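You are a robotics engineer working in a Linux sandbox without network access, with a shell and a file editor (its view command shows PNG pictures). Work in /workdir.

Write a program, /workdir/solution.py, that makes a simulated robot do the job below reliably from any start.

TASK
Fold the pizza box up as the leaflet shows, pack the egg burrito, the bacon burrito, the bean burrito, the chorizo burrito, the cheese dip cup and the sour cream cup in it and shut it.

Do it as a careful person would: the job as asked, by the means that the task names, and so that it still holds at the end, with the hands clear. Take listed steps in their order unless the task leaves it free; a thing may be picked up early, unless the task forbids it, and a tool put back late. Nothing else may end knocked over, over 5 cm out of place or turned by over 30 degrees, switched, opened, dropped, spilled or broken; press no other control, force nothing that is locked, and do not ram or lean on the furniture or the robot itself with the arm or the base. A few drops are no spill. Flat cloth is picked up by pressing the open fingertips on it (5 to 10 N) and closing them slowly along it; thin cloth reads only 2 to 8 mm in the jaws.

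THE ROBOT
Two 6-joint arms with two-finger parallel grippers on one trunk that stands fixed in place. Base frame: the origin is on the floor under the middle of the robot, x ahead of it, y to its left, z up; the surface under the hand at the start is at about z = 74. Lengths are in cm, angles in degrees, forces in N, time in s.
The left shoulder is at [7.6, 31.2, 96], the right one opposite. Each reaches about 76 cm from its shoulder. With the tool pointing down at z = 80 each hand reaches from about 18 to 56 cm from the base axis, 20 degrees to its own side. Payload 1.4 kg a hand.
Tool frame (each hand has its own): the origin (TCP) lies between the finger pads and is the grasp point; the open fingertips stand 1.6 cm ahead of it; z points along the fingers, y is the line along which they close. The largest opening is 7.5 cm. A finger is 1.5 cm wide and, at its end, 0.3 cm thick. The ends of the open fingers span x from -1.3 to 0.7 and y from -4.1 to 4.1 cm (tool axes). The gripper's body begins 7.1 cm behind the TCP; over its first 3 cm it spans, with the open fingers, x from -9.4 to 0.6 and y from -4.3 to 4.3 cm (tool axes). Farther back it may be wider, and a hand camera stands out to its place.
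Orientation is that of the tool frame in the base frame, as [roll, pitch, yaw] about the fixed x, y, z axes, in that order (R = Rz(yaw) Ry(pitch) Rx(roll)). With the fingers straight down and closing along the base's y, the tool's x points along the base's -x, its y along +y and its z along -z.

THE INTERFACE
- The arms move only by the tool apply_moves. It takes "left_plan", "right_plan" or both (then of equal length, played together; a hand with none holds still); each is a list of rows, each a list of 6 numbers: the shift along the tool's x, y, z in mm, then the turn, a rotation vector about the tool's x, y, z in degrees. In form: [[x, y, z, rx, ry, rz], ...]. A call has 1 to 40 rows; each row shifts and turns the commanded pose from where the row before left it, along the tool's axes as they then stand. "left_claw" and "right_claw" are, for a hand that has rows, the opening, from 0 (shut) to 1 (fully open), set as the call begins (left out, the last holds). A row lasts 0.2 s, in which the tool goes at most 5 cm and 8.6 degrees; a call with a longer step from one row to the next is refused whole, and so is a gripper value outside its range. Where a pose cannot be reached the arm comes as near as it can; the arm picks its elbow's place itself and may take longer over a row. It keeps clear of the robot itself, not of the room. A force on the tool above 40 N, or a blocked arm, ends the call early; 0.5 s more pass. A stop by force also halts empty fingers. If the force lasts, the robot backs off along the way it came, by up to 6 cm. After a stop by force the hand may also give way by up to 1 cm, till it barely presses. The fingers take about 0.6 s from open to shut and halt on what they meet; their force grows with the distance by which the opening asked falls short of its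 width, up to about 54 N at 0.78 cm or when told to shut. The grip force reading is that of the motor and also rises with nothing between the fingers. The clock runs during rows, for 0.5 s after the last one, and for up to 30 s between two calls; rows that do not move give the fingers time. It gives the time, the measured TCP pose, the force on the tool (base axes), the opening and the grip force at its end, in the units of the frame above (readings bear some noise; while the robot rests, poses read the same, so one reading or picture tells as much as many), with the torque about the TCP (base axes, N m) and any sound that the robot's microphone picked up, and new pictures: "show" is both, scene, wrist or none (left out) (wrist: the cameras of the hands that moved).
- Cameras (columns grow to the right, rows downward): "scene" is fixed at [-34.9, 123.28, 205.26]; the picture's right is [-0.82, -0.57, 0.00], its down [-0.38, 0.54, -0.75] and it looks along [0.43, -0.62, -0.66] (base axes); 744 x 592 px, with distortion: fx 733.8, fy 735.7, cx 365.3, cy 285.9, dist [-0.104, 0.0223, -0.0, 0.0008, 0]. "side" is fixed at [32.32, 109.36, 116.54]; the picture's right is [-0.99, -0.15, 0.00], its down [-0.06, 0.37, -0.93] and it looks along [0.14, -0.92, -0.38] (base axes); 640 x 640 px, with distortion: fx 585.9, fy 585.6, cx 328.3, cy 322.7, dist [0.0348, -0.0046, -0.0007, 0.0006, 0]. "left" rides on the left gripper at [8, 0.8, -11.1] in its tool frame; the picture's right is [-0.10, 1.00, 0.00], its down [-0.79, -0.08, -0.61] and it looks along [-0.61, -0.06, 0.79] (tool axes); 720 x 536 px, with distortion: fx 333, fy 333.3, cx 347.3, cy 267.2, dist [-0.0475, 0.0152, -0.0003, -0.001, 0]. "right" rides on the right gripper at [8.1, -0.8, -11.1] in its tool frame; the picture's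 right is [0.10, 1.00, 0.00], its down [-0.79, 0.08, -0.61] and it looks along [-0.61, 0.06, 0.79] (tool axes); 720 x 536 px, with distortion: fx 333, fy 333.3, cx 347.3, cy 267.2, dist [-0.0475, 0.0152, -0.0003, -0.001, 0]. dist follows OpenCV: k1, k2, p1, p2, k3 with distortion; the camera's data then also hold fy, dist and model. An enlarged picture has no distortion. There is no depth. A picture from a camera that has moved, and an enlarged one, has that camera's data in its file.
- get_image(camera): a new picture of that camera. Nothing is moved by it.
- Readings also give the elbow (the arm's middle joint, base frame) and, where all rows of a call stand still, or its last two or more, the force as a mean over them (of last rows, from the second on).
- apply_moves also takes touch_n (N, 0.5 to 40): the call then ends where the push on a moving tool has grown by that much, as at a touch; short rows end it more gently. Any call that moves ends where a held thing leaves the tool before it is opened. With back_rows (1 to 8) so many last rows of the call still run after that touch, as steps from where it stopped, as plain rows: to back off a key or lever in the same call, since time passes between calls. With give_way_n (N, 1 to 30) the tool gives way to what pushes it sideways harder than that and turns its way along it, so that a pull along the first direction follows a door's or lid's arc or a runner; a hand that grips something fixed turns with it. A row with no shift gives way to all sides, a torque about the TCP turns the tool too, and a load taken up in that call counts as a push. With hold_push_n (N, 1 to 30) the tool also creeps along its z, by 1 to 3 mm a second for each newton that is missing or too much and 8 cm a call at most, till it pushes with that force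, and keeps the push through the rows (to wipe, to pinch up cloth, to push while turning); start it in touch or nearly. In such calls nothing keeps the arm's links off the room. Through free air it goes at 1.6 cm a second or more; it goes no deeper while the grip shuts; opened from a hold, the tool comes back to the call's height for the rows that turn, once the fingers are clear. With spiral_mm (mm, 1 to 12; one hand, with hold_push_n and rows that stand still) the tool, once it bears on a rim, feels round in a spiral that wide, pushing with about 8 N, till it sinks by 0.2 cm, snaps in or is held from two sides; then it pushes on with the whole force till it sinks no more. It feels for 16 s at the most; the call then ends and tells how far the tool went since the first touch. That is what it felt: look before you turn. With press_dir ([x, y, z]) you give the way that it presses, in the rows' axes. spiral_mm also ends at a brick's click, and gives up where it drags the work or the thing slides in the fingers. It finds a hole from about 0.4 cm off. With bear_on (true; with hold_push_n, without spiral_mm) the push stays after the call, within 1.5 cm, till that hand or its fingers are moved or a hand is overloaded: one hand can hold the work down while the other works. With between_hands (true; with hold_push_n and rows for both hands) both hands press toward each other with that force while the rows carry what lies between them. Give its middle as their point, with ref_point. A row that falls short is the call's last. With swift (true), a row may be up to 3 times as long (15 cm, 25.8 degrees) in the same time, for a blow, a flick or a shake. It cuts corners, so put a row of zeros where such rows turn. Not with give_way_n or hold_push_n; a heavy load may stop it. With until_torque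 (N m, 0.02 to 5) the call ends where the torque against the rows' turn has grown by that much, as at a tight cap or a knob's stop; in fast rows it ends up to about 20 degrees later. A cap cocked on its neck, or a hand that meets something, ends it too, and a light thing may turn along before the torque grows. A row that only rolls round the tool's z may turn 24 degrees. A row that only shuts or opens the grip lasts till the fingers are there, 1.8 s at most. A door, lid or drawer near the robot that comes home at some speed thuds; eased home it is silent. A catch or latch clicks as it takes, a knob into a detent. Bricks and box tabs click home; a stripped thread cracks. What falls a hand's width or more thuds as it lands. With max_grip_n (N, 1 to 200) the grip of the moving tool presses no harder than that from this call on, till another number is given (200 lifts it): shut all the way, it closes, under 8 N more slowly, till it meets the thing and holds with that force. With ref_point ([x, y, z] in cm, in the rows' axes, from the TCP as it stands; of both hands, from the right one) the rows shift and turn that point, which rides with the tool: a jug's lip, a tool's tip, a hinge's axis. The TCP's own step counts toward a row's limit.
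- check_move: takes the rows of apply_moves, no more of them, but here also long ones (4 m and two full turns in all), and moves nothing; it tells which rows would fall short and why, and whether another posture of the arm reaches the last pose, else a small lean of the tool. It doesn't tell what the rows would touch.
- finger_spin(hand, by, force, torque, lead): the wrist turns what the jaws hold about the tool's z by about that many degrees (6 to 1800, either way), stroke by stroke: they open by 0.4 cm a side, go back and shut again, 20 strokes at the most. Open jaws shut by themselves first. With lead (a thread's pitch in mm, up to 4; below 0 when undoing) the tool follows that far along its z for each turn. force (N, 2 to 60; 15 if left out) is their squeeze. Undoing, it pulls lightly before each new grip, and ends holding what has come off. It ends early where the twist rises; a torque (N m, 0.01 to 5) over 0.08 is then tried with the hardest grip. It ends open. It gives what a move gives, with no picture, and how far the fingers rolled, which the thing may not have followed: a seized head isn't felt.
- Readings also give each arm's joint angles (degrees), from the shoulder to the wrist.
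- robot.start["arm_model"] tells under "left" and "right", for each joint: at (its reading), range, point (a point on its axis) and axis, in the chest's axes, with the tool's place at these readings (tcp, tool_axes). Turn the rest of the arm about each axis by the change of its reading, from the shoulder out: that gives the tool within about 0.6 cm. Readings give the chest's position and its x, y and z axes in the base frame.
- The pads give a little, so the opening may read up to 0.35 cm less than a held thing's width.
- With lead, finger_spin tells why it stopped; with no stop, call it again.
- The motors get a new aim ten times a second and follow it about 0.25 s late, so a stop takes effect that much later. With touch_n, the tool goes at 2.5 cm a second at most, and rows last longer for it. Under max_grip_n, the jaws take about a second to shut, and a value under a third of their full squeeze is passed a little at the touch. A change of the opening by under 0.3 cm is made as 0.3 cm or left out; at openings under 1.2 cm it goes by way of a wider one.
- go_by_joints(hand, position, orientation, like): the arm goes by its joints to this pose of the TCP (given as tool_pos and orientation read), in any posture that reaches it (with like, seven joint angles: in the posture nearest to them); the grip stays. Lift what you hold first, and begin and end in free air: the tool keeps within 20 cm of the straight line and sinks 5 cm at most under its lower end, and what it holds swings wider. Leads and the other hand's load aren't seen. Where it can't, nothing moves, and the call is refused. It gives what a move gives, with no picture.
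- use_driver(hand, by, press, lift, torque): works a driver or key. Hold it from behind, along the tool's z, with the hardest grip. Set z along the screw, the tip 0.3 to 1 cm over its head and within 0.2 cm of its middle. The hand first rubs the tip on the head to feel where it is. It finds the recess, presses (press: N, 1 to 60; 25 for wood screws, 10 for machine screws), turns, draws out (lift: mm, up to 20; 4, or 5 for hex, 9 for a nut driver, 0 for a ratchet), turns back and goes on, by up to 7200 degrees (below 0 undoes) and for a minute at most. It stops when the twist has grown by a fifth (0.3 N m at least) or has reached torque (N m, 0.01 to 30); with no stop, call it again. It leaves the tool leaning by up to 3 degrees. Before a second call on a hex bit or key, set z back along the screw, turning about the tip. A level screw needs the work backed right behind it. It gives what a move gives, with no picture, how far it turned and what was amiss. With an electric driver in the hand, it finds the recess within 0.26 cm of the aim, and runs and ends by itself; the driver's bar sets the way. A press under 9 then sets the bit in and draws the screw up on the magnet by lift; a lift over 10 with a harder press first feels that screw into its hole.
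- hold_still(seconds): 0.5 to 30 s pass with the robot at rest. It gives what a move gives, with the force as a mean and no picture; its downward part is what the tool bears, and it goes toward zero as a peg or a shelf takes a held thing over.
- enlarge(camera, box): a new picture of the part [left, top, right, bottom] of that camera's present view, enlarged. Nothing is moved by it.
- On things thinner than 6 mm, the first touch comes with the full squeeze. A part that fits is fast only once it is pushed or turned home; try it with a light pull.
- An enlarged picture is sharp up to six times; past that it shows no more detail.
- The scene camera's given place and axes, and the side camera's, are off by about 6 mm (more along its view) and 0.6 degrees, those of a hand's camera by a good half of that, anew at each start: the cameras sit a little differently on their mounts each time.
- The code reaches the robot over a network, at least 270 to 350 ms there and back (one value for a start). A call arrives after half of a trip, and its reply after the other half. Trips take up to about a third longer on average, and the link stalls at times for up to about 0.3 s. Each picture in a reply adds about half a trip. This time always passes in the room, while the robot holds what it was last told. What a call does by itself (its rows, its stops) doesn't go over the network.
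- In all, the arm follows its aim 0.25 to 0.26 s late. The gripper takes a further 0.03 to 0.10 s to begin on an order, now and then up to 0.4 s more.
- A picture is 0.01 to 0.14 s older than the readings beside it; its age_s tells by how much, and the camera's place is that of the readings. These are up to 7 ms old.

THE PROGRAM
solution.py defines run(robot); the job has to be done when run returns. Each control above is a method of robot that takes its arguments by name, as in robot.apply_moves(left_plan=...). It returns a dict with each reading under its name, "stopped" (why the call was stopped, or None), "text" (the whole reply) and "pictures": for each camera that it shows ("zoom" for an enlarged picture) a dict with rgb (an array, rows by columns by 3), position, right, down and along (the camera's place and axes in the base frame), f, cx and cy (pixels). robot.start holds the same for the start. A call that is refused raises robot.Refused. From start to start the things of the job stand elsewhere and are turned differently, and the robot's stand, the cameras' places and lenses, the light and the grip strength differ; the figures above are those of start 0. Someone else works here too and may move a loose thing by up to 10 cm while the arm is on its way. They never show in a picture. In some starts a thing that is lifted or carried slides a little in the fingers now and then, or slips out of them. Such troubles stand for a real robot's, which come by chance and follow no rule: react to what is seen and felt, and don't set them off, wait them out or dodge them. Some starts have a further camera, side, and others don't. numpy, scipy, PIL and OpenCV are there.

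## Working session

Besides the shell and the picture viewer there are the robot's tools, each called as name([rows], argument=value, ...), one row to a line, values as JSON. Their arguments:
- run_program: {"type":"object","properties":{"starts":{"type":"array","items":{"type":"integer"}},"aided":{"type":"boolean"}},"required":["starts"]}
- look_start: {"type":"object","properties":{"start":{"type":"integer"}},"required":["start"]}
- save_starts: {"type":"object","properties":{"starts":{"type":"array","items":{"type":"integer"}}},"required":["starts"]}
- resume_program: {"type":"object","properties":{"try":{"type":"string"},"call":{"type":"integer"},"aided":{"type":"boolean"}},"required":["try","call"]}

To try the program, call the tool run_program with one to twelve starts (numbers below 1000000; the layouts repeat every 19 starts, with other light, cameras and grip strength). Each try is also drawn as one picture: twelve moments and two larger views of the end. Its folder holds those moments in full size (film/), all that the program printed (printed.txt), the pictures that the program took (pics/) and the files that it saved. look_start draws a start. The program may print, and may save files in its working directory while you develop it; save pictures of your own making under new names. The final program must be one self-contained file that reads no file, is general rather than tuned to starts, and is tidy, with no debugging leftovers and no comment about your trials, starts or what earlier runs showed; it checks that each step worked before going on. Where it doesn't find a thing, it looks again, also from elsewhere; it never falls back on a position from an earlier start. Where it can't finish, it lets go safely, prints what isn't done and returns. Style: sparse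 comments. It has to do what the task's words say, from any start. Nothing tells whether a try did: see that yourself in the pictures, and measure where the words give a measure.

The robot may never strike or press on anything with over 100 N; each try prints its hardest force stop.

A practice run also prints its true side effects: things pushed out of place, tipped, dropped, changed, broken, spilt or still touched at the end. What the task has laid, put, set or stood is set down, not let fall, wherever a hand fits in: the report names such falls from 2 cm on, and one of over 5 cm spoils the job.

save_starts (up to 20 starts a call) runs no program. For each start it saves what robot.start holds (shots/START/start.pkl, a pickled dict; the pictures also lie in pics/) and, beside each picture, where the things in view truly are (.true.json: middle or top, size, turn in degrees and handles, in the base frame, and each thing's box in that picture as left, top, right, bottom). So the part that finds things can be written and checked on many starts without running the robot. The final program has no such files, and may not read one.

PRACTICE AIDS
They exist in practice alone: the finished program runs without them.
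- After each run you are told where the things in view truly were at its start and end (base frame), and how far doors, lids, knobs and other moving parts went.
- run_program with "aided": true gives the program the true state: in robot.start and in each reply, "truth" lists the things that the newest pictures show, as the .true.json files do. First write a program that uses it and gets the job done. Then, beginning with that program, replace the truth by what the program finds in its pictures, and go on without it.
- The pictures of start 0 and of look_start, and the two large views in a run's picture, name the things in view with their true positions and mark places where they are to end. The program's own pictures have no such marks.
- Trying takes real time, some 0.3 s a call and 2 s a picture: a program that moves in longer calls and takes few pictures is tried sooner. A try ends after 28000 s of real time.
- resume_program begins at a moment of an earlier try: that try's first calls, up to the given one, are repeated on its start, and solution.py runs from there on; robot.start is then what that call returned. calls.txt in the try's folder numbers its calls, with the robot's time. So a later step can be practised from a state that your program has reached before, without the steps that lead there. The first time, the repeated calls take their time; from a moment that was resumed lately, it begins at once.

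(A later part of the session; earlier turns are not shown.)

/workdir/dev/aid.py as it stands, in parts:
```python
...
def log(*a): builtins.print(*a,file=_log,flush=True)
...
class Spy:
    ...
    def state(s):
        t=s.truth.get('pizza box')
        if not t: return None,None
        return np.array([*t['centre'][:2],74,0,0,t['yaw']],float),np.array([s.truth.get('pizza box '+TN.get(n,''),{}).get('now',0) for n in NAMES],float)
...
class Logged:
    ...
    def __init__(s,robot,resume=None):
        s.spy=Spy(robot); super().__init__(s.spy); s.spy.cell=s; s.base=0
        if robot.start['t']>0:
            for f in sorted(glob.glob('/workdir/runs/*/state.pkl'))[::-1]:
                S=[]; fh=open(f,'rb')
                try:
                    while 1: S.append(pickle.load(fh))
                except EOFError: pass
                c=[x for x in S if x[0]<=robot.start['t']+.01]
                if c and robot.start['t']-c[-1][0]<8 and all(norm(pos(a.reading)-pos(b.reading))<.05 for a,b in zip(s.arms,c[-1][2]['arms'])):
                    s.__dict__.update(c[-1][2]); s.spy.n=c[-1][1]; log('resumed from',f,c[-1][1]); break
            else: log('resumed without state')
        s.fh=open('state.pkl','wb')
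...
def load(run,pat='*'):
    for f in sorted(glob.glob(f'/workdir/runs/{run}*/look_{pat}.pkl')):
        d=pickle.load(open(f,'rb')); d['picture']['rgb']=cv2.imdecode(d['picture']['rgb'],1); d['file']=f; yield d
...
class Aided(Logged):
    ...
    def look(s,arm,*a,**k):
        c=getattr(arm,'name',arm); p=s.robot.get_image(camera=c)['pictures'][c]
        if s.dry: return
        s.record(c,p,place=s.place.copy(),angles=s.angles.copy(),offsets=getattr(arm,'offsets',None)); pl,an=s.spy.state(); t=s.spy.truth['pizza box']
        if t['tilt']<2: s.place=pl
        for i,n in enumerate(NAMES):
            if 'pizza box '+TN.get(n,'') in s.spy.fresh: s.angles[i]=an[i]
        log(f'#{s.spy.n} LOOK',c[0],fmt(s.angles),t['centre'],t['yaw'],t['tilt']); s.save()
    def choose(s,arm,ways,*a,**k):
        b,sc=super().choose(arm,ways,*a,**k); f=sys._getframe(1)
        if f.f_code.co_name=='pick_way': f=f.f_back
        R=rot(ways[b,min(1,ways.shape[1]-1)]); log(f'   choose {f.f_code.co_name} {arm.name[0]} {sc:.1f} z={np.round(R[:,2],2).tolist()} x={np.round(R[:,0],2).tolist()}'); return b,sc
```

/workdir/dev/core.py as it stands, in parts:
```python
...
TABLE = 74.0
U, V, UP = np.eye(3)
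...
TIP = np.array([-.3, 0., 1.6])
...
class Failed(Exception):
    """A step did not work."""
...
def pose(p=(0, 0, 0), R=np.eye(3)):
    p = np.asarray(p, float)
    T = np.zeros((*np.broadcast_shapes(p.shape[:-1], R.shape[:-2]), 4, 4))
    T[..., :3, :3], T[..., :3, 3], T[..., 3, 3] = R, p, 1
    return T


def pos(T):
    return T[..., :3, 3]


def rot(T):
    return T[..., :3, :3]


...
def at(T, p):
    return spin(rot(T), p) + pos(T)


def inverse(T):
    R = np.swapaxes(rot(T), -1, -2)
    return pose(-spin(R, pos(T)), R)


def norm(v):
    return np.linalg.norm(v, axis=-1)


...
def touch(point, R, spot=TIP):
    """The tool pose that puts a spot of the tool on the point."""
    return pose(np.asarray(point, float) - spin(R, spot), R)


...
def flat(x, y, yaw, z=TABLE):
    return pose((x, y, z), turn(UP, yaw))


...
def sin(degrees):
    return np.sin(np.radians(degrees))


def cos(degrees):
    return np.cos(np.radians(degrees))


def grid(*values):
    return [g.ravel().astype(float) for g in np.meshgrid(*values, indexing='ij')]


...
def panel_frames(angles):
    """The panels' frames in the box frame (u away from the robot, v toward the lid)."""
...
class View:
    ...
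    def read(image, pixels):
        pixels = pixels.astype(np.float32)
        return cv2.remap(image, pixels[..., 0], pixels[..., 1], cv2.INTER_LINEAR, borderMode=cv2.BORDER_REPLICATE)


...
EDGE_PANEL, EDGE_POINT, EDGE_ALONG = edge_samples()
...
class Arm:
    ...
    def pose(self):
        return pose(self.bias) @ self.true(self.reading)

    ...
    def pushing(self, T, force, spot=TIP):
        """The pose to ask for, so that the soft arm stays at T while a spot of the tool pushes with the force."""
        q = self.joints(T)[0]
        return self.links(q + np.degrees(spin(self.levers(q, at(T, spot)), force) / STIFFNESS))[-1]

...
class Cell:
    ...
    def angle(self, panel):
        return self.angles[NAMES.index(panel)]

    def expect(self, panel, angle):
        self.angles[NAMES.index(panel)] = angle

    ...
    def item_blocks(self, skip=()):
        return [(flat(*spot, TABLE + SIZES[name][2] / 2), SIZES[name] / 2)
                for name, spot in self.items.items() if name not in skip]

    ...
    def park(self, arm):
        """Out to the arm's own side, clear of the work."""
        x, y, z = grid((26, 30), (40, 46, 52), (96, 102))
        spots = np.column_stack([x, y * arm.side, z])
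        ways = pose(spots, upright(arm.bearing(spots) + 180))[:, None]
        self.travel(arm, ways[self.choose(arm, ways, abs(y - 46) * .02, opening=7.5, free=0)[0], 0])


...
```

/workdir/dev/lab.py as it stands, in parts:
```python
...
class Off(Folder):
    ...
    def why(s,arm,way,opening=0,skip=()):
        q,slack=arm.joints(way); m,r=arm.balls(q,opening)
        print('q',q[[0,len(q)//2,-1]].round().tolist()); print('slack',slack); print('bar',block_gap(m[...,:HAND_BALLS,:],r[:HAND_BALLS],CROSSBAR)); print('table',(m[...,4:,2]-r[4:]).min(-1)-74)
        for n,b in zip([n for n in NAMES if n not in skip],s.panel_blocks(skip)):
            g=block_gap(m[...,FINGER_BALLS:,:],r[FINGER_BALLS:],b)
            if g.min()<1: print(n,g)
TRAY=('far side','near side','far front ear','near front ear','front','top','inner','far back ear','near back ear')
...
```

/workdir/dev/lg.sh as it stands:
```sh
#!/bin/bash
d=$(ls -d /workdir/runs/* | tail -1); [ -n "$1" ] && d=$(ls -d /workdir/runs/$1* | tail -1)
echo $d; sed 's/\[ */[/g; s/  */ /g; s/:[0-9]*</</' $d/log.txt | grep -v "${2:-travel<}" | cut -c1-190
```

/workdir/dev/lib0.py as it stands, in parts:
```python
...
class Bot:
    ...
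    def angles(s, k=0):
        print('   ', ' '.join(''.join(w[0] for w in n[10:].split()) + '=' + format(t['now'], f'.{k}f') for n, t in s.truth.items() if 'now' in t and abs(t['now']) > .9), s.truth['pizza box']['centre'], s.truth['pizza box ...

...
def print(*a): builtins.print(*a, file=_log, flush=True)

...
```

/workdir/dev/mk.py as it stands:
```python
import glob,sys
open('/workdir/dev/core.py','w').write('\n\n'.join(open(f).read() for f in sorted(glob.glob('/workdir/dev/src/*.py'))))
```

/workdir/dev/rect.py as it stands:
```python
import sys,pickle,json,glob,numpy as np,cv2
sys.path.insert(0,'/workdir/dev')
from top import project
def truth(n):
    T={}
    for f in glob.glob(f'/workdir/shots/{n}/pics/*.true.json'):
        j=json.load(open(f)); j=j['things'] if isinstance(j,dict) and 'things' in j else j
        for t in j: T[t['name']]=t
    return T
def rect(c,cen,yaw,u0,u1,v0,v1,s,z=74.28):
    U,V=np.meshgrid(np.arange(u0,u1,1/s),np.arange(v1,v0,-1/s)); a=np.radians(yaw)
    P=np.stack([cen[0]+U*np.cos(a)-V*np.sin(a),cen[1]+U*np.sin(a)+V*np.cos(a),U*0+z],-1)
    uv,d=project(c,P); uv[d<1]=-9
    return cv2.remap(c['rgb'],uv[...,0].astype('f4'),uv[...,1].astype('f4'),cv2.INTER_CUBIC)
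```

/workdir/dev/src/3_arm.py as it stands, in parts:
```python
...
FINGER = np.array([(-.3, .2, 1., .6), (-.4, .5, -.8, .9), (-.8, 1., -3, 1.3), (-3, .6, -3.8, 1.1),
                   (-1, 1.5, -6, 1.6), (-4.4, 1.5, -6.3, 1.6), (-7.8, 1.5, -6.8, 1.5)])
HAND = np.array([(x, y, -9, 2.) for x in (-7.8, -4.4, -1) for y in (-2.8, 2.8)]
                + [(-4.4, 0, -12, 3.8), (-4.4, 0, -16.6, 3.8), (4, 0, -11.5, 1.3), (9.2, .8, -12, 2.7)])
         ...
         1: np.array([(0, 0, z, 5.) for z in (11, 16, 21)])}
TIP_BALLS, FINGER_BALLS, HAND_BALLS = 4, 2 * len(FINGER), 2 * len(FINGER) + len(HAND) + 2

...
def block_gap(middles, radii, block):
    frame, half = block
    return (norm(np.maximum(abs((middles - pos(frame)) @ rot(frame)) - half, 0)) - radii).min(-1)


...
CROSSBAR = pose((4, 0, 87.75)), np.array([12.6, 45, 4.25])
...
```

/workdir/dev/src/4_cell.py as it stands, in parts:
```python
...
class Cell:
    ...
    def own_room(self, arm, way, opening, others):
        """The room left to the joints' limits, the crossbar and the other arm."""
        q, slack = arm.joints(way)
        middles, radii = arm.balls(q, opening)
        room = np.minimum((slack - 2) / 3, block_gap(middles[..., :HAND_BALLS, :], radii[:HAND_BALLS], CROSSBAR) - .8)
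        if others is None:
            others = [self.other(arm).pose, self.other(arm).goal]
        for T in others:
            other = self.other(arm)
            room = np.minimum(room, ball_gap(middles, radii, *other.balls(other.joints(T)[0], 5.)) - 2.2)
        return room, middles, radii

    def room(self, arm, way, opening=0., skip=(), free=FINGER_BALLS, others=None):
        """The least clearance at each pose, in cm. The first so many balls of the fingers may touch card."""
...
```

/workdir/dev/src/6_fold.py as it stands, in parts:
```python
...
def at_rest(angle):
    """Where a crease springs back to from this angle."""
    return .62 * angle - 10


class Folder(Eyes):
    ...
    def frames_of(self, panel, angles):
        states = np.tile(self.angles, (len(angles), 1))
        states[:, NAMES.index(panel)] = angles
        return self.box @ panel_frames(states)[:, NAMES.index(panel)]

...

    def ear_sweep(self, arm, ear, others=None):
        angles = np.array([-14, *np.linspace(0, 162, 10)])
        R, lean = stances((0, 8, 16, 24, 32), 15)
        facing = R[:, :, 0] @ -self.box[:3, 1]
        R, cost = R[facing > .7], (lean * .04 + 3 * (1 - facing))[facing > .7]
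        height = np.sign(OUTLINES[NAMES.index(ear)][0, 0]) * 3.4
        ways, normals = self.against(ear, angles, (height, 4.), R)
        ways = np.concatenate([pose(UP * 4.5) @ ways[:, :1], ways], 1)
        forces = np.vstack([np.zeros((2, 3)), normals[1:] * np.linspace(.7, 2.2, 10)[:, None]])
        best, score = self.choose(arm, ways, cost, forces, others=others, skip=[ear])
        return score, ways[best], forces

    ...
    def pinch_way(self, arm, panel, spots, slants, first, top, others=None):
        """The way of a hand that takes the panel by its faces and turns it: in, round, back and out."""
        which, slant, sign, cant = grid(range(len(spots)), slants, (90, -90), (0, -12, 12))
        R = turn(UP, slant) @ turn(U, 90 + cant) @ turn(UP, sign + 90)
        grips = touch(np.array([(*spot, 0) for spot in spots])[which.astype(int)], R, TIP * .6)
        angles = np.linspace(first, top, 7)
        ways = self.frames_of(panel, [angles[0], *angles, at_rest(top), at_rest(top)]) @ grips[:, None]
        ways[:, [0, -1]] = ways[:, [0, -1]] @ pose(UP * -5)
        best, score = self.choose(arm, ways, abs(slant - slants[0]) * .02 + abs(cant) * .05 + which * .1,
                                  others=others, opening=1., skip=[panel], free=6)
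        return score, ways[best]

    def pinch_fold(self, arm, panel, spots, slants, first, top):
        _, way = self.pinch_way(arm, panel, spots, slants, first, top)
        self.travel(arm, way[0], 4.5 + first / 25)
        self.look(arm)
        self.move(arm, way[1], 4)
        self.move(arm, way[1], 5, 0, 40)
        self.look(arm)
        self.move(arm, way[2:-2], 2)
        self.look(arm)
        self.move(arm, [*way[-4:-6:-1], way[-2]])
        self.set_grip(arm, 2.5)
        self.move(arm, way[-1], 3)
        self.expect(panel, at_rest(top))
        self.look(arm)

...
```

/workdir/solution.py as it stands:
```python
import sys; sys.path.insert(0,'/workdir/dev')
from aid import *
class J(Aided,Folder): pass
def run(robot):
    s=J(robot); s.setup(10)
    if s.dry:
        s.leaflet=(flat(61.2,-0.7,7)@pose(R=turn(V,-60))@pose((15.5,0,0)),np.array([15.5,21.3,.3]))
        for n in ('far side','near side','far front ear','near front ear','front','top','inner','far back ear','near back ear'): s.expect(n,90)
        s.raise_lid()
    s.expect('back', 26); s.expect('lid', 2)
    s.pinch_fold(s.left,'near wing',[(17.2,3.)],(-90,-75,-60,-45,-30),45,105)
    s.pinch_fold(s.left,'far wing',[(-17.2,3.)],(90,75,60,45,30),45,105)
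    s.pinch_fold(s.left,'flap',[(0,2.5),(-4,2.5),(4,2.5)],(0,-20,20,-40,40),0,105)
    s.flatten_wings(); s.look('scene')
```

View /tmp/a.png

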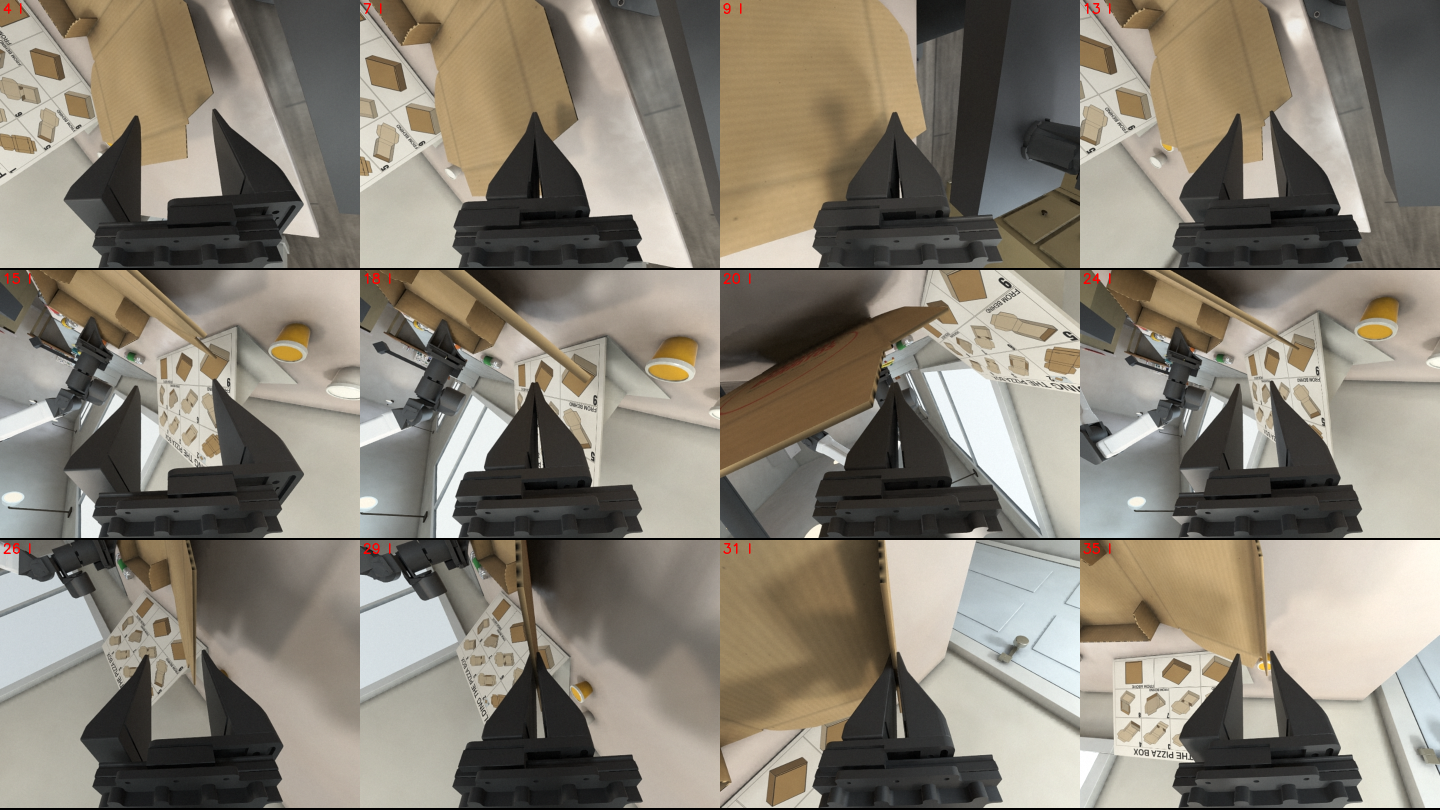

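```bash
cd /workdir; python3 - <<'E'
p='/workdir/dev/src/6_fold.py'; s=open(p).read()
s=s.replace("""        ways = self.frames_of(panel, [angles[0], *angles, at_rest(top), at_rest(top)]) @ grips[:, None]
""","""        ways = self.frames_of(panel, [first, first, *angles[1:], at_rest(top), at_rest(top)]) @ grips[:, None]
        lying = self.frames_of(panel, [self.angle(panel)] * 2) @ grips[:, None]
        ways[:, :2] = touch(at(lying, TIP * .6), rot(ways[:, :2]), TIP * .6)
""")
open(p,'w').write(s)
p='/workdir/dev/aid.py'; s=open(p).read()
s=s.replace("""        log(f'#{s.spy.n} LOOK'""","""        if 'pizza box lid' in s.spy.fresh and 'pizza box back wall' not in s.spy.fresh and t['tilt']<2:
            b=np.arange(0,100,.2); c=at(inverse(s.box),s.spy.truth['pizza box lid']['centre']); l=s.angle('lid')
            s.expect('back',b[np.hypot(10.66+5.5*cos(b)+10.15*cos(b+l)-c[1],.15+5.5*sin(b)+10.15*sin(b+l)-c[2]).argmin()])
        log(f'#{s.spy.n} LOOK'""")
s=s.replace("if c and robot.start['t']-c[-1][0]<8 and all(norm(pos(a.reading)-pos(b.reading))<.05","if c and robot.start['t']-c[-1][0]<8 and all(norm(pos(a.reading)-pos(b.reading))<.3")
open(p,'w').write(s)
E
python3 dev/mk.py; sed -i "s/s.expect('back', 26); s.expect('lid', 2)/s.look('scene')/; s/^    if s.dry:/    s.leaflet=(flat(61.2,-0.7,7)@pose(R=turn(V,-60))@pose((15.5,0,0)),np.array([15.5,21.3,.3]))\n    if s.dry:/; s/17.2,3./17.2,2.7/" solution.py;  python3 dev/dry.py 10 39 -6 0 | tail -3; grep pinch_way /tmp/dry/log.txt; python3 - <<'E'
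import pickle
import sys; sys.path.insert(0,'/workdir/dev')
f=open('/workdir/runs/062_start10/state.pkl','rb')
try:
    while 1: x=pickle.load(f); print(x[0],x[1],end='; ')
except EOFError: pass
E
```

```text
dry ok 58 calls 143 s sim 12 s cpu
   choose pinch_way l 0.1 z=[0.35, -0.6, -0.72] x=[-0.61, -0.73, 0.31]
   choose pinch_way l 0.1 z=[0.15, -0.79, -0.59] x=[-0.71, 0.33, -0.62]
   choose pinch_way l 2.1 z=[0.34, -0.83, -0.44] x=[-0.94, -0.3, -0.16]
372.6 3; 374.9 4; 379.5 5; 381.2 6; 384.0 7; 387.3 8; 388.7 9; 390.5 10; 391.8 11; 391.8 12; 394.4 13; 398.2 14; 401.3 15; 406.5 16; 406.5 17; 408.3 18; 409.6 19; 410.8 20; 412.1 21; 416.9 22; 416.9 23; 419.3 24; 420.9 25; 422.6 26; 422.6 27; 426.2 28; 426.2 29; 427.9 30; 432.8 31; 432.8 32; 435.2 33; 436.7 34; 438.4 35; 438.4 36; 440.3 37; 441.6 38; 446.7 39; 450.1 40; 451.7 41; 454.6 42; 457.6 43; 460.1 44; 460.1 45; 462.7 46; 462.7 47; 466.5 48; 466.5 49; 471.7 50; 471.7 51; 477.2 52; 478.7 53; 480.5 54; 481.8 55; 481.8 56; 481.8 57; 
```

resume_program(try="062_start10", call=260, aided=true)

```text
start 10: the program crashed; ended at 498 s after 14 calls; force stops 0; side effects: order box front is still touched; order box inner is still touched; picture: runs/064_start10/film.png
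truly, at the start (base frame, cm): pizza box middle [39.1, -0.7, 74.1], turned 25.0 degrees; egg burrito middle [30.6, -44.4, 75.8], turned -110.0 degrees; pizza box inside top [39.0, -0.6, 74.3], turned 25.0 degrees; bacon burrito middle [26.3, -29.7, 75.8], turned 110.0 degrees; bean burrito middle [58.6, -35.5, 75.8], turned 59.0 degrees; chorizo burrito middle [43.3, -40.5, 75.8], turned 118.0 degrees; cheese dip cup middle [61.8, 28.2, 75.7], turned -179.0 degrees; sour cream cup middle [72.3, 32.2, 75.7], turned -144.0 degrees; pizza box right lid wing middle [38.5, 28.5, 74.1], turned to 0.0 degrees (shut 90.0, open 0.0); pizza box lid flap middle [22.6, 34.4, 74.1], turned to 0.0 degrees (shut 90.0, open 0.0); pizza box lid middle [27.9, 23.1, 74.1], turned to 0.0 degrees (shut 90.0, open 0.0); pizza box right back ear middle [45.2, 16.7, 74.1], turned to 0.0 degrees (shut 90.0, open 0.0); pizza box left lid wing middle [17.0, 18.4, 74.1], turned to 0.0 degrees (shut 90.0, open 0.0); pizza box back wall middle [33.4, 11.4, 74.1], turned to -0.0 degrees (shut 90.0, open 0.0); peg tin middle [38.0, -94.0, 76.2], turned -90.0 degrees; pizza box left front ear middle [33.1, -18.2, 74.1], turned to -0.0 degrees (shut 90.0, open 0.0)
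truly, at the end (base frame, cm): pizza box middle [38.8, -5.9, 74.2], turned 0.0 degrees; egg burrito middle [30.6, -44.4, 75.8], turned -110.0 degrees; pizza box inside top [38.8, -5.8, 74.3], turned 0.0 degrees; bacon burrito middle [26.3, -29.7, 75.8], turned 110.0 degrees; bean burrito middle [58.6, -35.5, 75.8], turned 59.0 degrees; chorizo burrito middle [43.3, -40.5, 75.8], turned 118.0 degrees; cheese dip cup middle [61.8, 28.2, 75.7], turned -179.0 degrees; sour cream cup middle [72.3, 32.2, 75.7], turned -144.0 degrees; pizza box front wall middle [38.8, -16.6, 76.9], turned to 90.0 degrees (shut 90.0, open 0.0); pizza box inner wall middle [38.8, -15.9, 76.9], turned to 86.9 degrees (shut 90.0, open 0.0); pizza box wall top middle [38.8, -16.2, 79.6], turned to 93.6 degrees (shut 90.0, open 0.0); pizza box right front ear middle [46.1, -16.3, 76.9], turned to 89.6 degrees (shut 90.0, open 0.0); pizza box lid flap middle [38.9, 30.5, 85.3], turned to 1.3 degrees (shut 90.0, open 0.0); pizza box left lid wing middle [27.0, 19.5, 80.4], turned to 0.3 degrees (shut 90.0, open 0.0); pizza box right side middle [49.0, -5.9, 76.9], turned to 89.6 degrees (shut 90.0, open 0.0); pizza box left side middle [28.7, -5.9, 76.9], turned to 89.6 degrees (shut 90.0, open 0.0)
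truly, parts that move: pizza box right lid wing turns from 90 (shut) to 0 (open) degrees: 0 at the start, 0 to 0 on the way, 0 at the end; pizza box lid flap turns from 90 (shut) to 0 (open) degrees: 0 at the start, 0 to 1.4 on the way, 1.3 at the end; pizza box lid turns from 90 (shut) to 0 (open) degrees: 0 at the start, 0 to 2.2 on the way, 2.1 at the end; pizza box right back ear turns from 90 (shut) to 0 (open) degrees: 0 at the start, 0 to 88.7 on the way, 88.7 at the end; pizza box left lid wing turns from 90 (shut) to 0 (open) degrees: 0 at the start, 0 to 0.3 on the way, 0.3 at the end; pizza box back wall turns from 90 (shut) to 0 (open) degrees: -0 at the start, -0 to -0 on the way, -0 at the end; pizza box left front ear turns from 90 (shut) to 0 (open) degrees: -0 at the start, -0 to 89.6 on the way, 89.6 at the end; pizza box front wall turns from 90 (shut) to 0 (open) degrees: 90 at the start, 90 to 90 on the way, 90 at the end
Traceback (most recent call last):
  File "solution.py", line 13, in run
    s.pinch_fold(s.left,'far wing',[(-17.2,2.7)],(90,75,60,45,30),45,105)
    ~~~~~~~~~~~~^^^^^^^^^^^^^^^^^^^^^^^^^^^^^^^^^^^^^^^^^^^^^^^^^^^^^^^^^
  File "/workdir/dev/core.py", line 839, in pinch_fold
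    self.travel(arm, way[0], 4.5 + first / 25)
    ~~~~~~~~~~~^^^^^^^^^^^^^^^^^^^^^^^^^^^^^^^
  File "/workdir/dev/core.py", line 644, in travel
    raise Failed(f'no free way for the {arm.name} hand')
core.Failed: no free way for the left hand
```

```bash
cd /workdir; dev/lg.sh | head -40; dev/m 064
```

```text
/workdir/runs/064_start10
resumed from /workdir/runs/062_start10/state.pkl 52
#53 LOOK s fs=90 ns=90 ffe=90 fbe=89 nfe=90 nbe=91 front=90 top=94 inner=87 lid=16 [38.9, -5.9, 74.1] 0.0 0
 choose pinch_way l -43.8 z=[0.0, -0.96, -0.27] x=[-0.71, -0.19, 0.68]
#55 LOOK l fs=90 ns=90 ffe=90 fbe=89 nfe=90 nbe=91 front=90 top=94 inner=87 lid=16 [38.9, -5.9, 74.1] 0.0 0
#56 pinch_fold<run:12 l tip=[-10.1 33.7 8.5] F=[-0.5 -16. -9.8] w=6.15 g=0
 TXT 57 ['the left forearm leant on something, up to 20 N', 'stopped in row 1 (left hand): the arm was blocked (forearm on something outside); the commanded pose is now the measured one']
#57 pinch_fold<run:12 l tip=[-10.3 33.5 8.7] F=[0. 0. 0.] w=3.40 g=0 STOP
#58 LOOK 0.0 fs=90 ns=90 ffe=90 fbe=89 nfe=90 nbe=91 front=90 top=94 inner=87 back=22 lid=2 [38.9, -5.9, 74.2] 0.0 0
 TXT 59 ['the left forearm leant on something, up to 24 N']
#59 pinch_fold<run:12 l tip=[-8. 32.7 8.2] F=[2.1 -10. -3.2] w=0.00 g=13
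#60 LOOK 0.10000000000000142 fs=90 ns=90 ffe=90 fbe=89 nfe=90 nbe=91 front=90 top=94 inner=87 back=22 lid=2 [38.8, -5.9, 74.2] 0.0 0
 TXT 61 ['the left forearm leant on something, up to 26 N', 'stopped in row 9 (left hand): the arm was blocked (forearm on something outside); the commanded pose is now the measured one']
#61 pinch_fold<run:12 l tip=[-10.3 32.7 8.6] F=[0. 0. 0.] w=0.00 g=14 STOP
#62 set_grip<pinch_fold:847 l tip=[-10.3 32.7 8.5] F=[-0.1 -0.3 0.2] w=2.52 g=0
 TXT 63 ['the left forearm leant on something, up to 13 N']
#63 pinch_fold<run:12 l tip=[-10.9 36.2 8.3] F=[0.1 3.2 -0.2] w=2.52 g=0
#64 LOOK l fs=90 ns=90 ffe=90 fbe=89 nfe=90 nbe=91 front=90 top=94 inner=87 back=22 lid=2 [38.8, -5.9, 74.2] 0.0 0
 choose pinch_way l 0.0 z=[0.15, -0.83, -0.53] x=[-0.71, 0.29, -0.65]
/workdir/runs/064_start10 5
```

View /tmp/a.png

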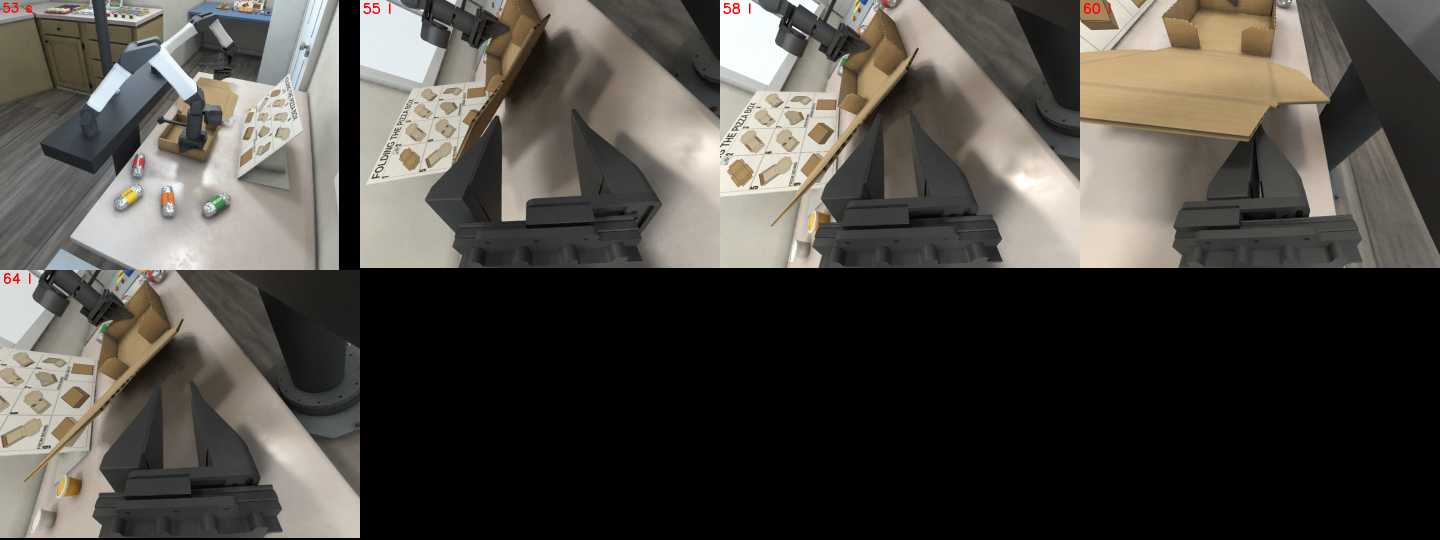

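```bash
cd /workdir; python3 - <<'E'
p='/workdir/dev/src/3_arm.py'; s=open(p).read()
s=s.replace("TIP_BALLS, FINGER_BALLS, HAND_BALLS = 4, 2 * len(FINGER), 2 * len(FINGER) + len(HAND) + 2","TIP_BALLS, FINGER_BALLS = 4, 2 * len(FINGER)")
open(p,'w').write(s)
p='/workdir/dev/src/4_cell.py'; s=open(p).read()
s=s.replace("block_gap(middles[..., :HAND_BALLS, :], radii[:HAND_BALLS], CROSSBAR) - .8","block_gap(middles, radii, CROSSBAR) - .8")
open(p,'w').write(s)
p='/workdir/dev/src/6_fold.py'; s=open(p).read()
s=s.replace("""        _, way = self.pinch_way(arm, panel, spots, slants, first, top)
""","""        score, way = self.pinch_way(arm, panel, spots, slants, first, top)
        if score < -20:
            raise Failed(f'the {arm.name} hand has no room at the {panel}')
""")
open(p,'w').write(s)
p='/workdir/dev/aid.py'; s=open(p).read()
s=s.replace("c=at(inverse(s.box),s.spy.truth['pizza box lid']['centre'])","k=at(inverse(s.box),s.spy.truth['pizza box lid']['centre'])").replace("-c[1],","-k[1],").replace("-c[2])","-k[2])")
open(p,'w').write(s)
p='/workdir/dev/lab.py'; s=open(p).read()
s=s.replace("block_gap(m[...,:HAND_BALLS,:],r[:HAND_BALLS],CROSSBAR)","block_gap(m,r,CROSSBAR)")
open(p,'w').write(s)
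E
python3 dev/mk.py; cat > /tmp/t.py <<'E'
from lab import *
J=(('near wing',[(17.2,2.7)],(-90,-75,-60,-45,-30),45),('far wing',[(-17.2,2.7)],(90,75,60,45,30),45),('flap',[(0,2.5),(-4,2.5),(4,2.5)],(0,-20,20,-40,40),0))
s=Off((39,-6,0),TRAY,back=22,lid=2)
for p,sp,sl,f in J:
    sc,way=s.pinch_way(s.left,p,sp,sl,f,100,[]); print(p,sc,way[0,:3,2],way[0,:3,0]); s.why(s.left,way,2,[p])
    print([round(float(s.room(s.left,way[:1],6.3,free=0)[0]),1)])
for slope in (24,):
  for x in (33,36,39,42):
    for y in (-20,-13,-6):
      o=[]
      for yaw in (-15,-10,-5,0,5,10):
        s=Off((x,y,yaw),TRAY,back=slope-2,lid=2)
        o.append([round(s.pinch_way(s.left,p,sp,sl,f,100,[])[0]) for p,sp,sl,f in J])
      print(slope,x,y,o)
E
dev/py /tmp/t.py
```

```text
near wing -0.899186710058022 [ 0.2 -0.6 -0.8] [-0.6 -0.7  0.4]
q [[-31.0, 2.0, 139.0, 48.0, 54.0, 21.0], [-17.0, 19.0, 126.0, 55.0, 60.0, 58.0], [-27.0, 2.0, 133.0, 54.0, 56.0, 30.0]]
slack [36.  29.4 35.6 39.9 38.5 33.1 27.7 22.4 34.6 34.4]
bar [3.6 1.9 6.  6.9 8.  9.1 9.1 8.8 5.4 6.1]
table [13.8  9.8 11.8 11.9 12.  12.  11.4 10.8 11.8 15.8]
[2.1]
far wing 0.5060075561389275 [ 0.1 -0.8 -0.5] [-0.7  0.3 -0.6]
q [[-16.0, 55.0, 62.0, 73.0, 33.0, -61.0], [-12.0, 39.0, 94.0, 44.0, 25.0, -83.0], [-16.0, 48.0, 71.0, 69.0, 31.0, -66.0]]
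slack [14.1 21.  28.6 26.9 25.1 23.2 21.3 12.6 28.4 18.8]
bar [5.3 5.5 6.6 7.  7.4 7.6 7.7 7.8 6.5 6.4]
table [ 9.6  6.9  7.8  7.1  6.4  5.9  5.6  5.4  8.  10.6]
flap [5.7 2.1 2.7 2.6 2.5 2.2 1.6 0.8 2.7 6.3]
[2.4]
flap 2.1 [ 0.3 -0.9 -0.4] [-0.9 -0.3 -0.1]
q [[-36.0, 42.0, 98.0, 71.0, 26.0, -42.0], [4.0, 8.0, 120.0, 32.0, 92.0, 3.0], [-9.0, 2.0, 117.0, 43.0, 74.0, -3.0]]
slack [16.5 21.5 35.8 52.2 54.5 54.7 53.5 48.7 54.4 45.1]
bar [4.7 6.5 6.5 6.6 7.  7.3 7.2 6.8 7.1 8.2]
table [11.9 10.  11.8 13.5 14.8 15.6 14.7 13.4 14.9 19.5]
[3.4]
24 33 -20 [[0, -33, 2], [-1, 1, 2], [-1, 2, 2], [-44, 2, 2], [-55, 2, 2], [-62, 2, -37]]
24 33 -13 [[0, -44, 2], [-1, 1, 2], [-1, 2, 2], [-44, 2, 2], [-55, 2, 2], [-62, 2, -33]]
24 33 -6 [[0, -48, 2], [-1, -44, 2], [-1, -40, 2], [-44, 1, 1], [-55, 2, 1], [-62, 2, -38]]
24 36 -20 [[1, -77, 2], [0, 1, 2], [-1, 1, 2], [-31, 2, 2], [-44, 2, 2], [-62, 2, 0]]
24 36 -13 [[0, -44, 2], [-1, -31, 2], [-1, 1, 2], [-31, 2, 2], [-44, 2, 2], [-60, 2, 1]]
24 36 -6 [[0, -107, 2], [-1, -44, 2], [-1, -1, 2], [-31, 1, 2], [-44, 2, 2], [-60, 2, 2]]
24 39 -20 [[2, -94, 2], [1, -52, 2], [0, 1, 2], [-1, 2, 2], [-37, 2, 2], [-55, 2, 1]]
24 39 -13 [[2, -69, 2], [0, -63, 2], [0, 1, 2], [-1, 1, 2], [-37, 2, 2], [-44, 2, 1]]
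24 39 -6 [[2, -108, 2], [0, -60, 2], [0, -44, 2], [-1, 1, 2], [-37, 1, 2], [-44, 2, 1]]
24 42 -20 [[2, -92, 2], [2, -96, 2], [1, 0, 2], [0, 1, 2], [-1, 2, 2], [-44, 2, 2]]
24 42 -13 [[2, -111, 2], [2, -64, 2], [1, -50, 2], [0, 1, 2], [-1, 2, 2], [-40, 2, 2]]
24 42 -6 [[2, -144, 2], [2, -93, 2], [0, -44, 2], [0, 0, 2], [-1, 1, 2], [-40, 2, 2]]
```

```bash
cd /workdir; sed -i "s/    s.look('scene')\$/    s.expect('back',22); s.expect('lid',2)/" solution.py; python3 dev/dry.py 10 39 -6 0 | tail -3; grep pinch_way /tmp/dry/log.txt
```

```text
dry ok 58 calls 145 s sim 8 s cpu
   choose pinch_way l -1.4 z=[0.34, -0.37, -0.86] x=[-0.5, -0.85, 0.17]
   choose pinch_way l 0.1 z=[0.15, -0.83, -0.53] x=[-0.71, 0.29, -0.65]
   choose pinch_way l 2.1 z=[0.34, -0.86, -0.38] x=[-0.94, -0.31, -0.14]
```

resume_program(try="062_start10", call=260, aided=true)

```text
start 10: the program crashed; ended at 501 s after 13 calls; force stops 0; side effects: order box front is still touched; order box inner is still touched; picture: runs/065_start10/film.png
truly, at the start (base frame, cm): pizza box middle [39.1, -0.7, 74.1], turned 25.0 degrees; egg burrito middle [30.6, -44.4, 75.8], turned -110.0 degrees; pizza box inside top [39.0, -0.6, 74.3], turned 25.0 degrees; bacon burrito middle [26.3, -29.7, 75.8], turned 110.0 degrees; bean burrito middle [58.6, -35.5, 75.8], turned 59.0 degrees; chorizo burrito middle [43.3, -40.5, 75.8], turned 118.0 degrees; cheese dip cup middle [61.8, 28.2, 75.7], turned -179.0 degrees; sour cream cup middle [72.3, 32.2, 75.7], turned -144.0 degrees; pizza box right lid wing middle [38.5, 28.5, 74.1], turned to 0.0 degrees (shut 90.0, open 0.0); pizza box lid flap middle [22.6, 34.4, 74.1], turned to 0.0 degrees (shut 90.0, open 0.0); pizza box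 lid middle [27.9, 23.1, 74.1], turned to 0.0 degrees (shut 90.0, open 0.0); pizza box right back ear middle [45.2, 16.7, 74.1], turned to 0.0 degrees (shut 90.0, open 0.0); pizza box left lid wing middle [17.0, 18.4, 74.1], turned to 0.0 degrees (shut 90.0, open 0.0); pizza box back wall middle [33.4, 11.4, 74.1], turned to -0.0 degrees (shut 90.0, open 0.0); peg tin middle [38.0, -94.0, 76.2], turned -90.0 degrees; pizza box left front ear middle [33.1, -18.2, 74.1], turned to -0.0 degrees (shut 90.0, open 0.0)
truly, at the end (base frame, cm): pizza box middle [39.2, -5.9, 74.2], turned -2.0 degrees; egg burrito middle [30.6, -44.4, 75.8], turned -110.0 degrees; pizza box inside top [39.2, -5.7, 74.3], turned -2.0 degrees; bacon burrito middle [26.3, -29.7, 75.8], turned 110.0 degrees; bean burrito middle [58.6, -35.5, 75.8], turned 59.0 degrees; chorizo burrito middle [43.3, -40.5, 75.8], turned 118.0 degrees; cheese dip cup middle [61.8, 28.2, 75.7], turned -179.0 degrees; sour cream cup middle [72.3, 32.2, 75.7], turned -144.0 degrees; pizza box front wall middle [38.9, -16.6, 76.9], turned to 90.0 degrees (shut 90.0, open 0.0); pizza box inner wall middle [38.9, -15.9, 76.9], turned to 86.9 degrees (shut 90.0, open 0.0); pizza box wall top middle [38.9, -16.2, 79.6], turned to 93.6 degrees (shut 90.0, open 0.0); pizza box left lid wing middle [29.0, 19.4, 81.5], turned to 55.2 degrees (shut 90.0, open 0.0); pizza box right side middle [49.4, -6.2, 76.9], turned to 89.6 degrees (shut 90.0, open 0.0); pizza box left side middle [29.0, -5.6, 76.9], turned to 89.6 degrees (shut 90.0, open 0.0); pizza box lid flap middle [40.3, 31.0, 84.2], turned to 1.2 degrees (shut 90.0, open 0.0); pizza box lid middle [40.0, 19.4, 79.7], turned to 2.1 degrees (shut 90.0, open 0.0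)
truly, parts that move: pizza box right lid wing turns from 90 (shut) to 0 (open) degrees: 0 at the start, 0 to 0 on the way, 0 at the end; pizza box lid flap turns from 90 (shut) to 0 (open) degrees: 0 at the start, 0 to 1.4 on the way, 1.2 at the end; pizza box lid turns from 90 (shut) to 0 (open) degrees: 0 at the start, 0 to 6.1 on the way, 2.1 at the end; pizza box right back ear turns from 90 (shut) to 0 (open) degrees: 0 at the start, 0 to 88.7 on the way, 88.7 at the end; pizza box left lid wing turns from 90 (shut) to 0 (open) degrees: 0 at the start, 0 to 106.8 on the way, 55.2 at the end; pizza box back wall turns from 90 (shut) to 0 (open) degrees: -0 at the start, -0 to -0 on the way, -0 at the end; pizza box left front ear turns from 90 (shut) to 0 (open) degrees: -0 at the start, -0 to -0 on the way, -0 at the end; pizza box front wall turns from 90 (shut) to 0 (open) degrees: 90 at the start, 90 to 90.2 on the way, 90 at the end
Traceback (most recent call last):
  File "solution.py", line 13, in run
    s.pinch_fold(s.left,'far wing',[(-17.2,2.7)],(90,75,60,45,30),45,105)
    ~~~~~~~~~~~~^^^^^^^^^^^^^^^^^^^^^^^^^^^^^^^^^^^^^^^^^^^^^^^^^^^^^^^^^
  File "/workdir/dev/core.py", line 840, in pinch_fold
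    raise Failed(f'the {arm.name} hand has no room at the {panel}')
core.Failed: the left hand has no room at the far wing
```

```bash
cd /workdir; python3 - <<'E'
p='/workdir/dev/src/6_fold.py'; s=open(p).read()
s=s.replace("""    def ear_sweep(self""","""    def box_room(self):
        \"\"\"How far the card keeps from the leaflet and the loose things.\"\"\"
        points = at((self.box @ panel_frames(self.angles))[EDGE_PANEL], EDGE_POINT)
        return min(block_gap(points, 0, block) for block in [self.leaflet, *self.item_blocks()])

    def best_spot(self, spots, merit):
        \"\"\"The spot for the box where merit() is highest; earlier spots are preferred.\"\"\"
        place, scores = self.place, []
        for i, spot in enumerate(spots):
            self.place = np.array([*spot[:2], TABLE, 0, 0, spot[2]])
            room = self.box_room()
            scores.append(merit() + min(room, 3) * .5 - i * .02 if room > .5 else -999)
        self.place = place
        return spots[int(np.argmax(scores))]

    def carry(self, arm, spot, newtons=8):
        \"\"\"Move the box, held by a wall, to the spot and bear down on it.\"\"\"
        grip, move = arm.pose, flat(*spot) @ inverse(self.box)
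        self.move(arm, [pose(UP * .3) @ grip, pose(UP * .3) @ move @ grip, arm.pushing(move @ grip, -UP * newtons)], 3, speed=1.5, swing=2.)
        self.place = np.array([*spot[:2], TABLE, 0, 0, spot[2]])

    def lid_edges(self):
        for panel, *how in (('near wing', [(17.2, 2.7)], (-90, -75, -60, -45, -30), 45, 105),
                            ('far wing', [(-17.2, 2.7)], (90, 75, 60, 45, 30), 45, 105),
                            ('flap', [(0, 2.5), (-4, 2.5), (4, 2.5)], (0, -20, 20, -40, 40), 0, 105)):
            spots = self.place[[0, 1, 5]] + np.column_stack(grid((0, -3, 3), (0, -4), (0, -4, 4, -8, 8, -12, 12)))
            spot = self.best_spot(spots, lambda: self.pinch_way(self.left, panel, *how, [])[0])
            if abs(spot - self.place[[0, 1, 5]]).max() > 1:
                self.park(self.left)
                self.carry(self.right, spot)
                self.look(self.right)
            self.pinch_fold(self.left, panel, *how)

    def ear_sweep(self""")
open(p,'w').write(s)
E
python3 dev/mk.py; sed -i "/pinch_fold/d; s/    s.flatten_wings/    s.lid_edges(); s.flatten_wings/" solution.py; python3 dev/dry.py 10 39 -6 0 | tail -3; grep -v 'choose pinch_way l -[0-9][0-9]' /tmp/dry/log.txt | grep -c choose;  grep carry /tmp/dry/log.txt; python3 - <<'E'
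p='/workdir/dev/aid.py'; s=open(p).read()
s=s.replace("""        R=rot(ways[b""","""        if getattr(s,'mute',0): return b,sc
        R=rot(ways[b""")
s+='''    def best_spot(s,*a):
        s.mute=1; r=super().best_spot(*a); s.mute=0; log('   spot',r); return r
'''
open(p,'w').write(s)
E
python3 dev/dry.py 10 39 -6 0 | tail -3; grep 'spot\|choose' /tmp/dry/log.txt
```

```text
dry ok 64 calls 166 s sim 16 s cpu
75
#19 carry:770<lid_edges:781 r tip=[ -3.6 -11.1  -2.2] F=[ 0.4 -0.2  4. ] w=0.00 g=0
#33 carry:770<lid_edges:781 r tip=[ -1.4 -16.7  -3.8] F=[0.1 0.6 3.8] w=0.00 g=0
#47 carry:770<lid_edges:781 r tip=[ -3.2 -12.3  -5.3] F=[0.4 0.2 3.9] w=0.00 g=0
dry ok 64 calls 166 s sim 15 s cpu
   choose raise_lid l 1.6 z=[0.21, -0.79, -0.57] x=[-0.97, -0.26, 0.0]
   choose park l 2.5 z=[0.0, 0.0, -1.0] x=[-0.78, -0.62, 0.0]
   choose grip_wall r 2.5 z=[0.0, 0.0, -1.0] x=[-1.0, 0.0, 0.0]
   spot [ 39.  -6. -12.]
   choose park l 2.5 z=[0.0, 0.0, -1.0] x=[-0.78, -0.62, 0.0]
   choose pinch_way l 0.9 z=[0.4, -0.54, -0.74] x=[-0.67, -0.73, 0.17]
   spot [ 36. -10.   0.]
   choose park l 2.5 z=[0.0, 0.0, -1.0] x=[-0.78, -0.62, 0.0]
   choose pinch_way l 0.9 z=[-0.03, -0.73, -0.68] x=[-0.68, 0.51, -0.52]
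   spot [ 36. -10.  -4.]
   choose park l 2.5 z=[0.0, 0.0, -1.0] x=[-0.78, -0.62, 0.0]
   choose pinch_way l 2.1 z=[0.28, -0.88, -0.38] x=[-0.96, -0.25, -0.14]
   choose wing_sweep l 1.6 z=[-0.25, -0.43, -0.87] x=[-0.06, 0.9, -0.43]
   choose wing_sweep l 2.8 z=[0.25, -0.43, -0.87] x=[-0.97, -0.06, -0.25]
   choose lid_press_way r 0.9 z=[0.29, 0.51, -0.81] x=[-0.95, 0.08, -0.29]
   choose park l 2.5 z=[0.0, 0.0, -1.0] x=[-0.78, -0.62, 0.0]
   choose wing_sweep l 1.6 z=[-0.25, -0.43, -0.87] x=[-0.06, 0.9, -0.43]
   choose wing_sweep l 2.8 z=[0.25, -0.43, -0.87] x=[-0.97, -0.06, -0.25]
   choose park l 2.5 z=[0.0, 0.0, -1.0] x=[-0.78, -0.62, 0.0]
```

resume_program(try="062_start10", call=260, aided=true)

```text
start 10: the program ran to its end; ended at 642 s after 77 calls; force stops 0; side effects: none; picture: runs/066_start10/film.png
truly, at the start (base frame, cm): pizza box middle [39.1, -0.7, 74.1], turned 25.0 degrees; egg burrito middle [30.6, -44.4, 75.8], turned -110.0 degrees; pizza box inside top [39.0, -0.6, 74.3], turned 25.0 degrees; bacon burrito middle [26.3, -29.7, 75.8], turned 110.0 degrees; bean burrito middle [58.6, -35.5, 75.8], turned 59.0 degrees; chorizo burrito middle [43.3, -40.5, 75.8], turned 118.0 degrees; cheese dip cup middle [61.8, 28.2, 75.7], turned -179.0 degrees; sour cream cup middle [72.3, 32.2, 75.7], turned -144.0 degrees; pizza box right lid wing middle [38.5, 28.5, 74.1], turned to 0.0 degrees (shut 90.0, open 0.0); pizza box lid flap middle [22.6, 34.4, 74.1], turned to 0.0 degrees (shut 90.0, open 0.0); pizza box lid middle [27.9, 23.1, 74.1], turned to 0.0 degrees (shut 90.0, open 0.0); pizza box right back ear middle [45.2, 16.7, 74.1], turned to 0.0 degrees (shut 90.0, open 0.0); pizza box left lid wing middle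 [17.0, 18.4, 74.1], turned to 0.0 degrees (shut 90.0, open 0.0); pizza box back wall middle [33.4, 11.4, 74.1], turned to -0.0 degrees (shut 90.0, open 0.0); peg tin middle [38.0, -94.0, 76.2], turned -90.0 degrees; pizza box left front ear middle [33.1, -18.2, 74.1], turned to -0.0 degrees (shut 90.0, open 0.0)
truly, at the end (base frame, cm): pizza box middle [39.8, -11.9, 74.1], turned 3.0 degrees; egg burrito middle [30.6, -44.4, 75.8], turned -110.0 degrees; pizza box inside top [39.7, -11.7, 74.3], turned 3.0 degrees; bacon burrito middle [26.3, -29.7, 75.8], turned 110.0 degrees; bean burrito middle [58.6, -35.5, 75.8], turned 59.0 degrees; chorizo burrito middle [43.3, -40.5, 75.8], turned 118.0 degrees; cheese dip cup middle [61.8, 28.2, 75.7], turned -179.0 degrees; sour cream cup middle [72.3, 32.2, 75.7], turned -144.0 degrees; pizza box lid middle [38.3, 14.1, 77.1], turned to 0.2 degrees (shut 90.0, open 0.0); pizza box back wall middle [39.0, 1.5, 74.7], turned to 10.8 degrees (shut 90.0, open 0.0); pizza box right lid wing middle [49.3, 14.8, 78.9], turned to 50.8 degrees (shut 90.0, open 0.0); pizza box right back ear middle [46.4, -1.0, 76.9], turned to 88.2 degrees (shut 90.0, open 0.0); pizza box left lid wing middle [28.6, 13.5, 79.3], turned to 91.3 degrees (shut 90.0, open 0.0); pizza box left back ear middle [31.9, -2.0, 76.9], turned to 91.1 degrees (shut 90.0, open 0.0); pizza box lid flap middle [37.6, 25.1, 81.1], turned to 54.0 degrees (shut 90.0, open 0.0); pizza box right side middle [49.9, -11.3, 76.9], turned to 89.3 degrees (shut 90.0, open 0.0)
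truly, parts that move: pizza box right lid wing turns from 90 (shut) to 0 (open) degrees: 0 at the start, 0 to 99.6 on the way, 50.8 at the end; pizza box lid flap turns from 90 (shut) to 0 (open) degrees: 0 at the start, 0 to 105.3 on the way, 54 at the end; pizza box lid turns from 90 (shut) to 0 (open) degrees: 0 at the start, 0 to 7.8 on the way, 0.2 at the end; pizza box right back ear turns from 90 (shut) to 0 (open) degrees: 0 at the start, 0 to 88.7 on the way, 88.2 at the end; pizza box left lid wing turns from 90 (shut) to 0 (open) degrees: 0 at the start, 0 to 171.6 on the way, 91.3 at the end; pizza box back wall turns from 90 (shut) to 0 (open) degrees: -0 at the start, -0 to 21.4 on the way, 10.8 at the end; pizza box left front ear turns from 90 (shut) to 0 (open) degrees: -0 at the start, -0 to 89.6 on the way, 89.6 at the end; pizza box front wall turns from 90 (shut) to 0 (open) degrees: 90 at the start, 89.5 to 90.3 on the way, 89.5 at the end
```

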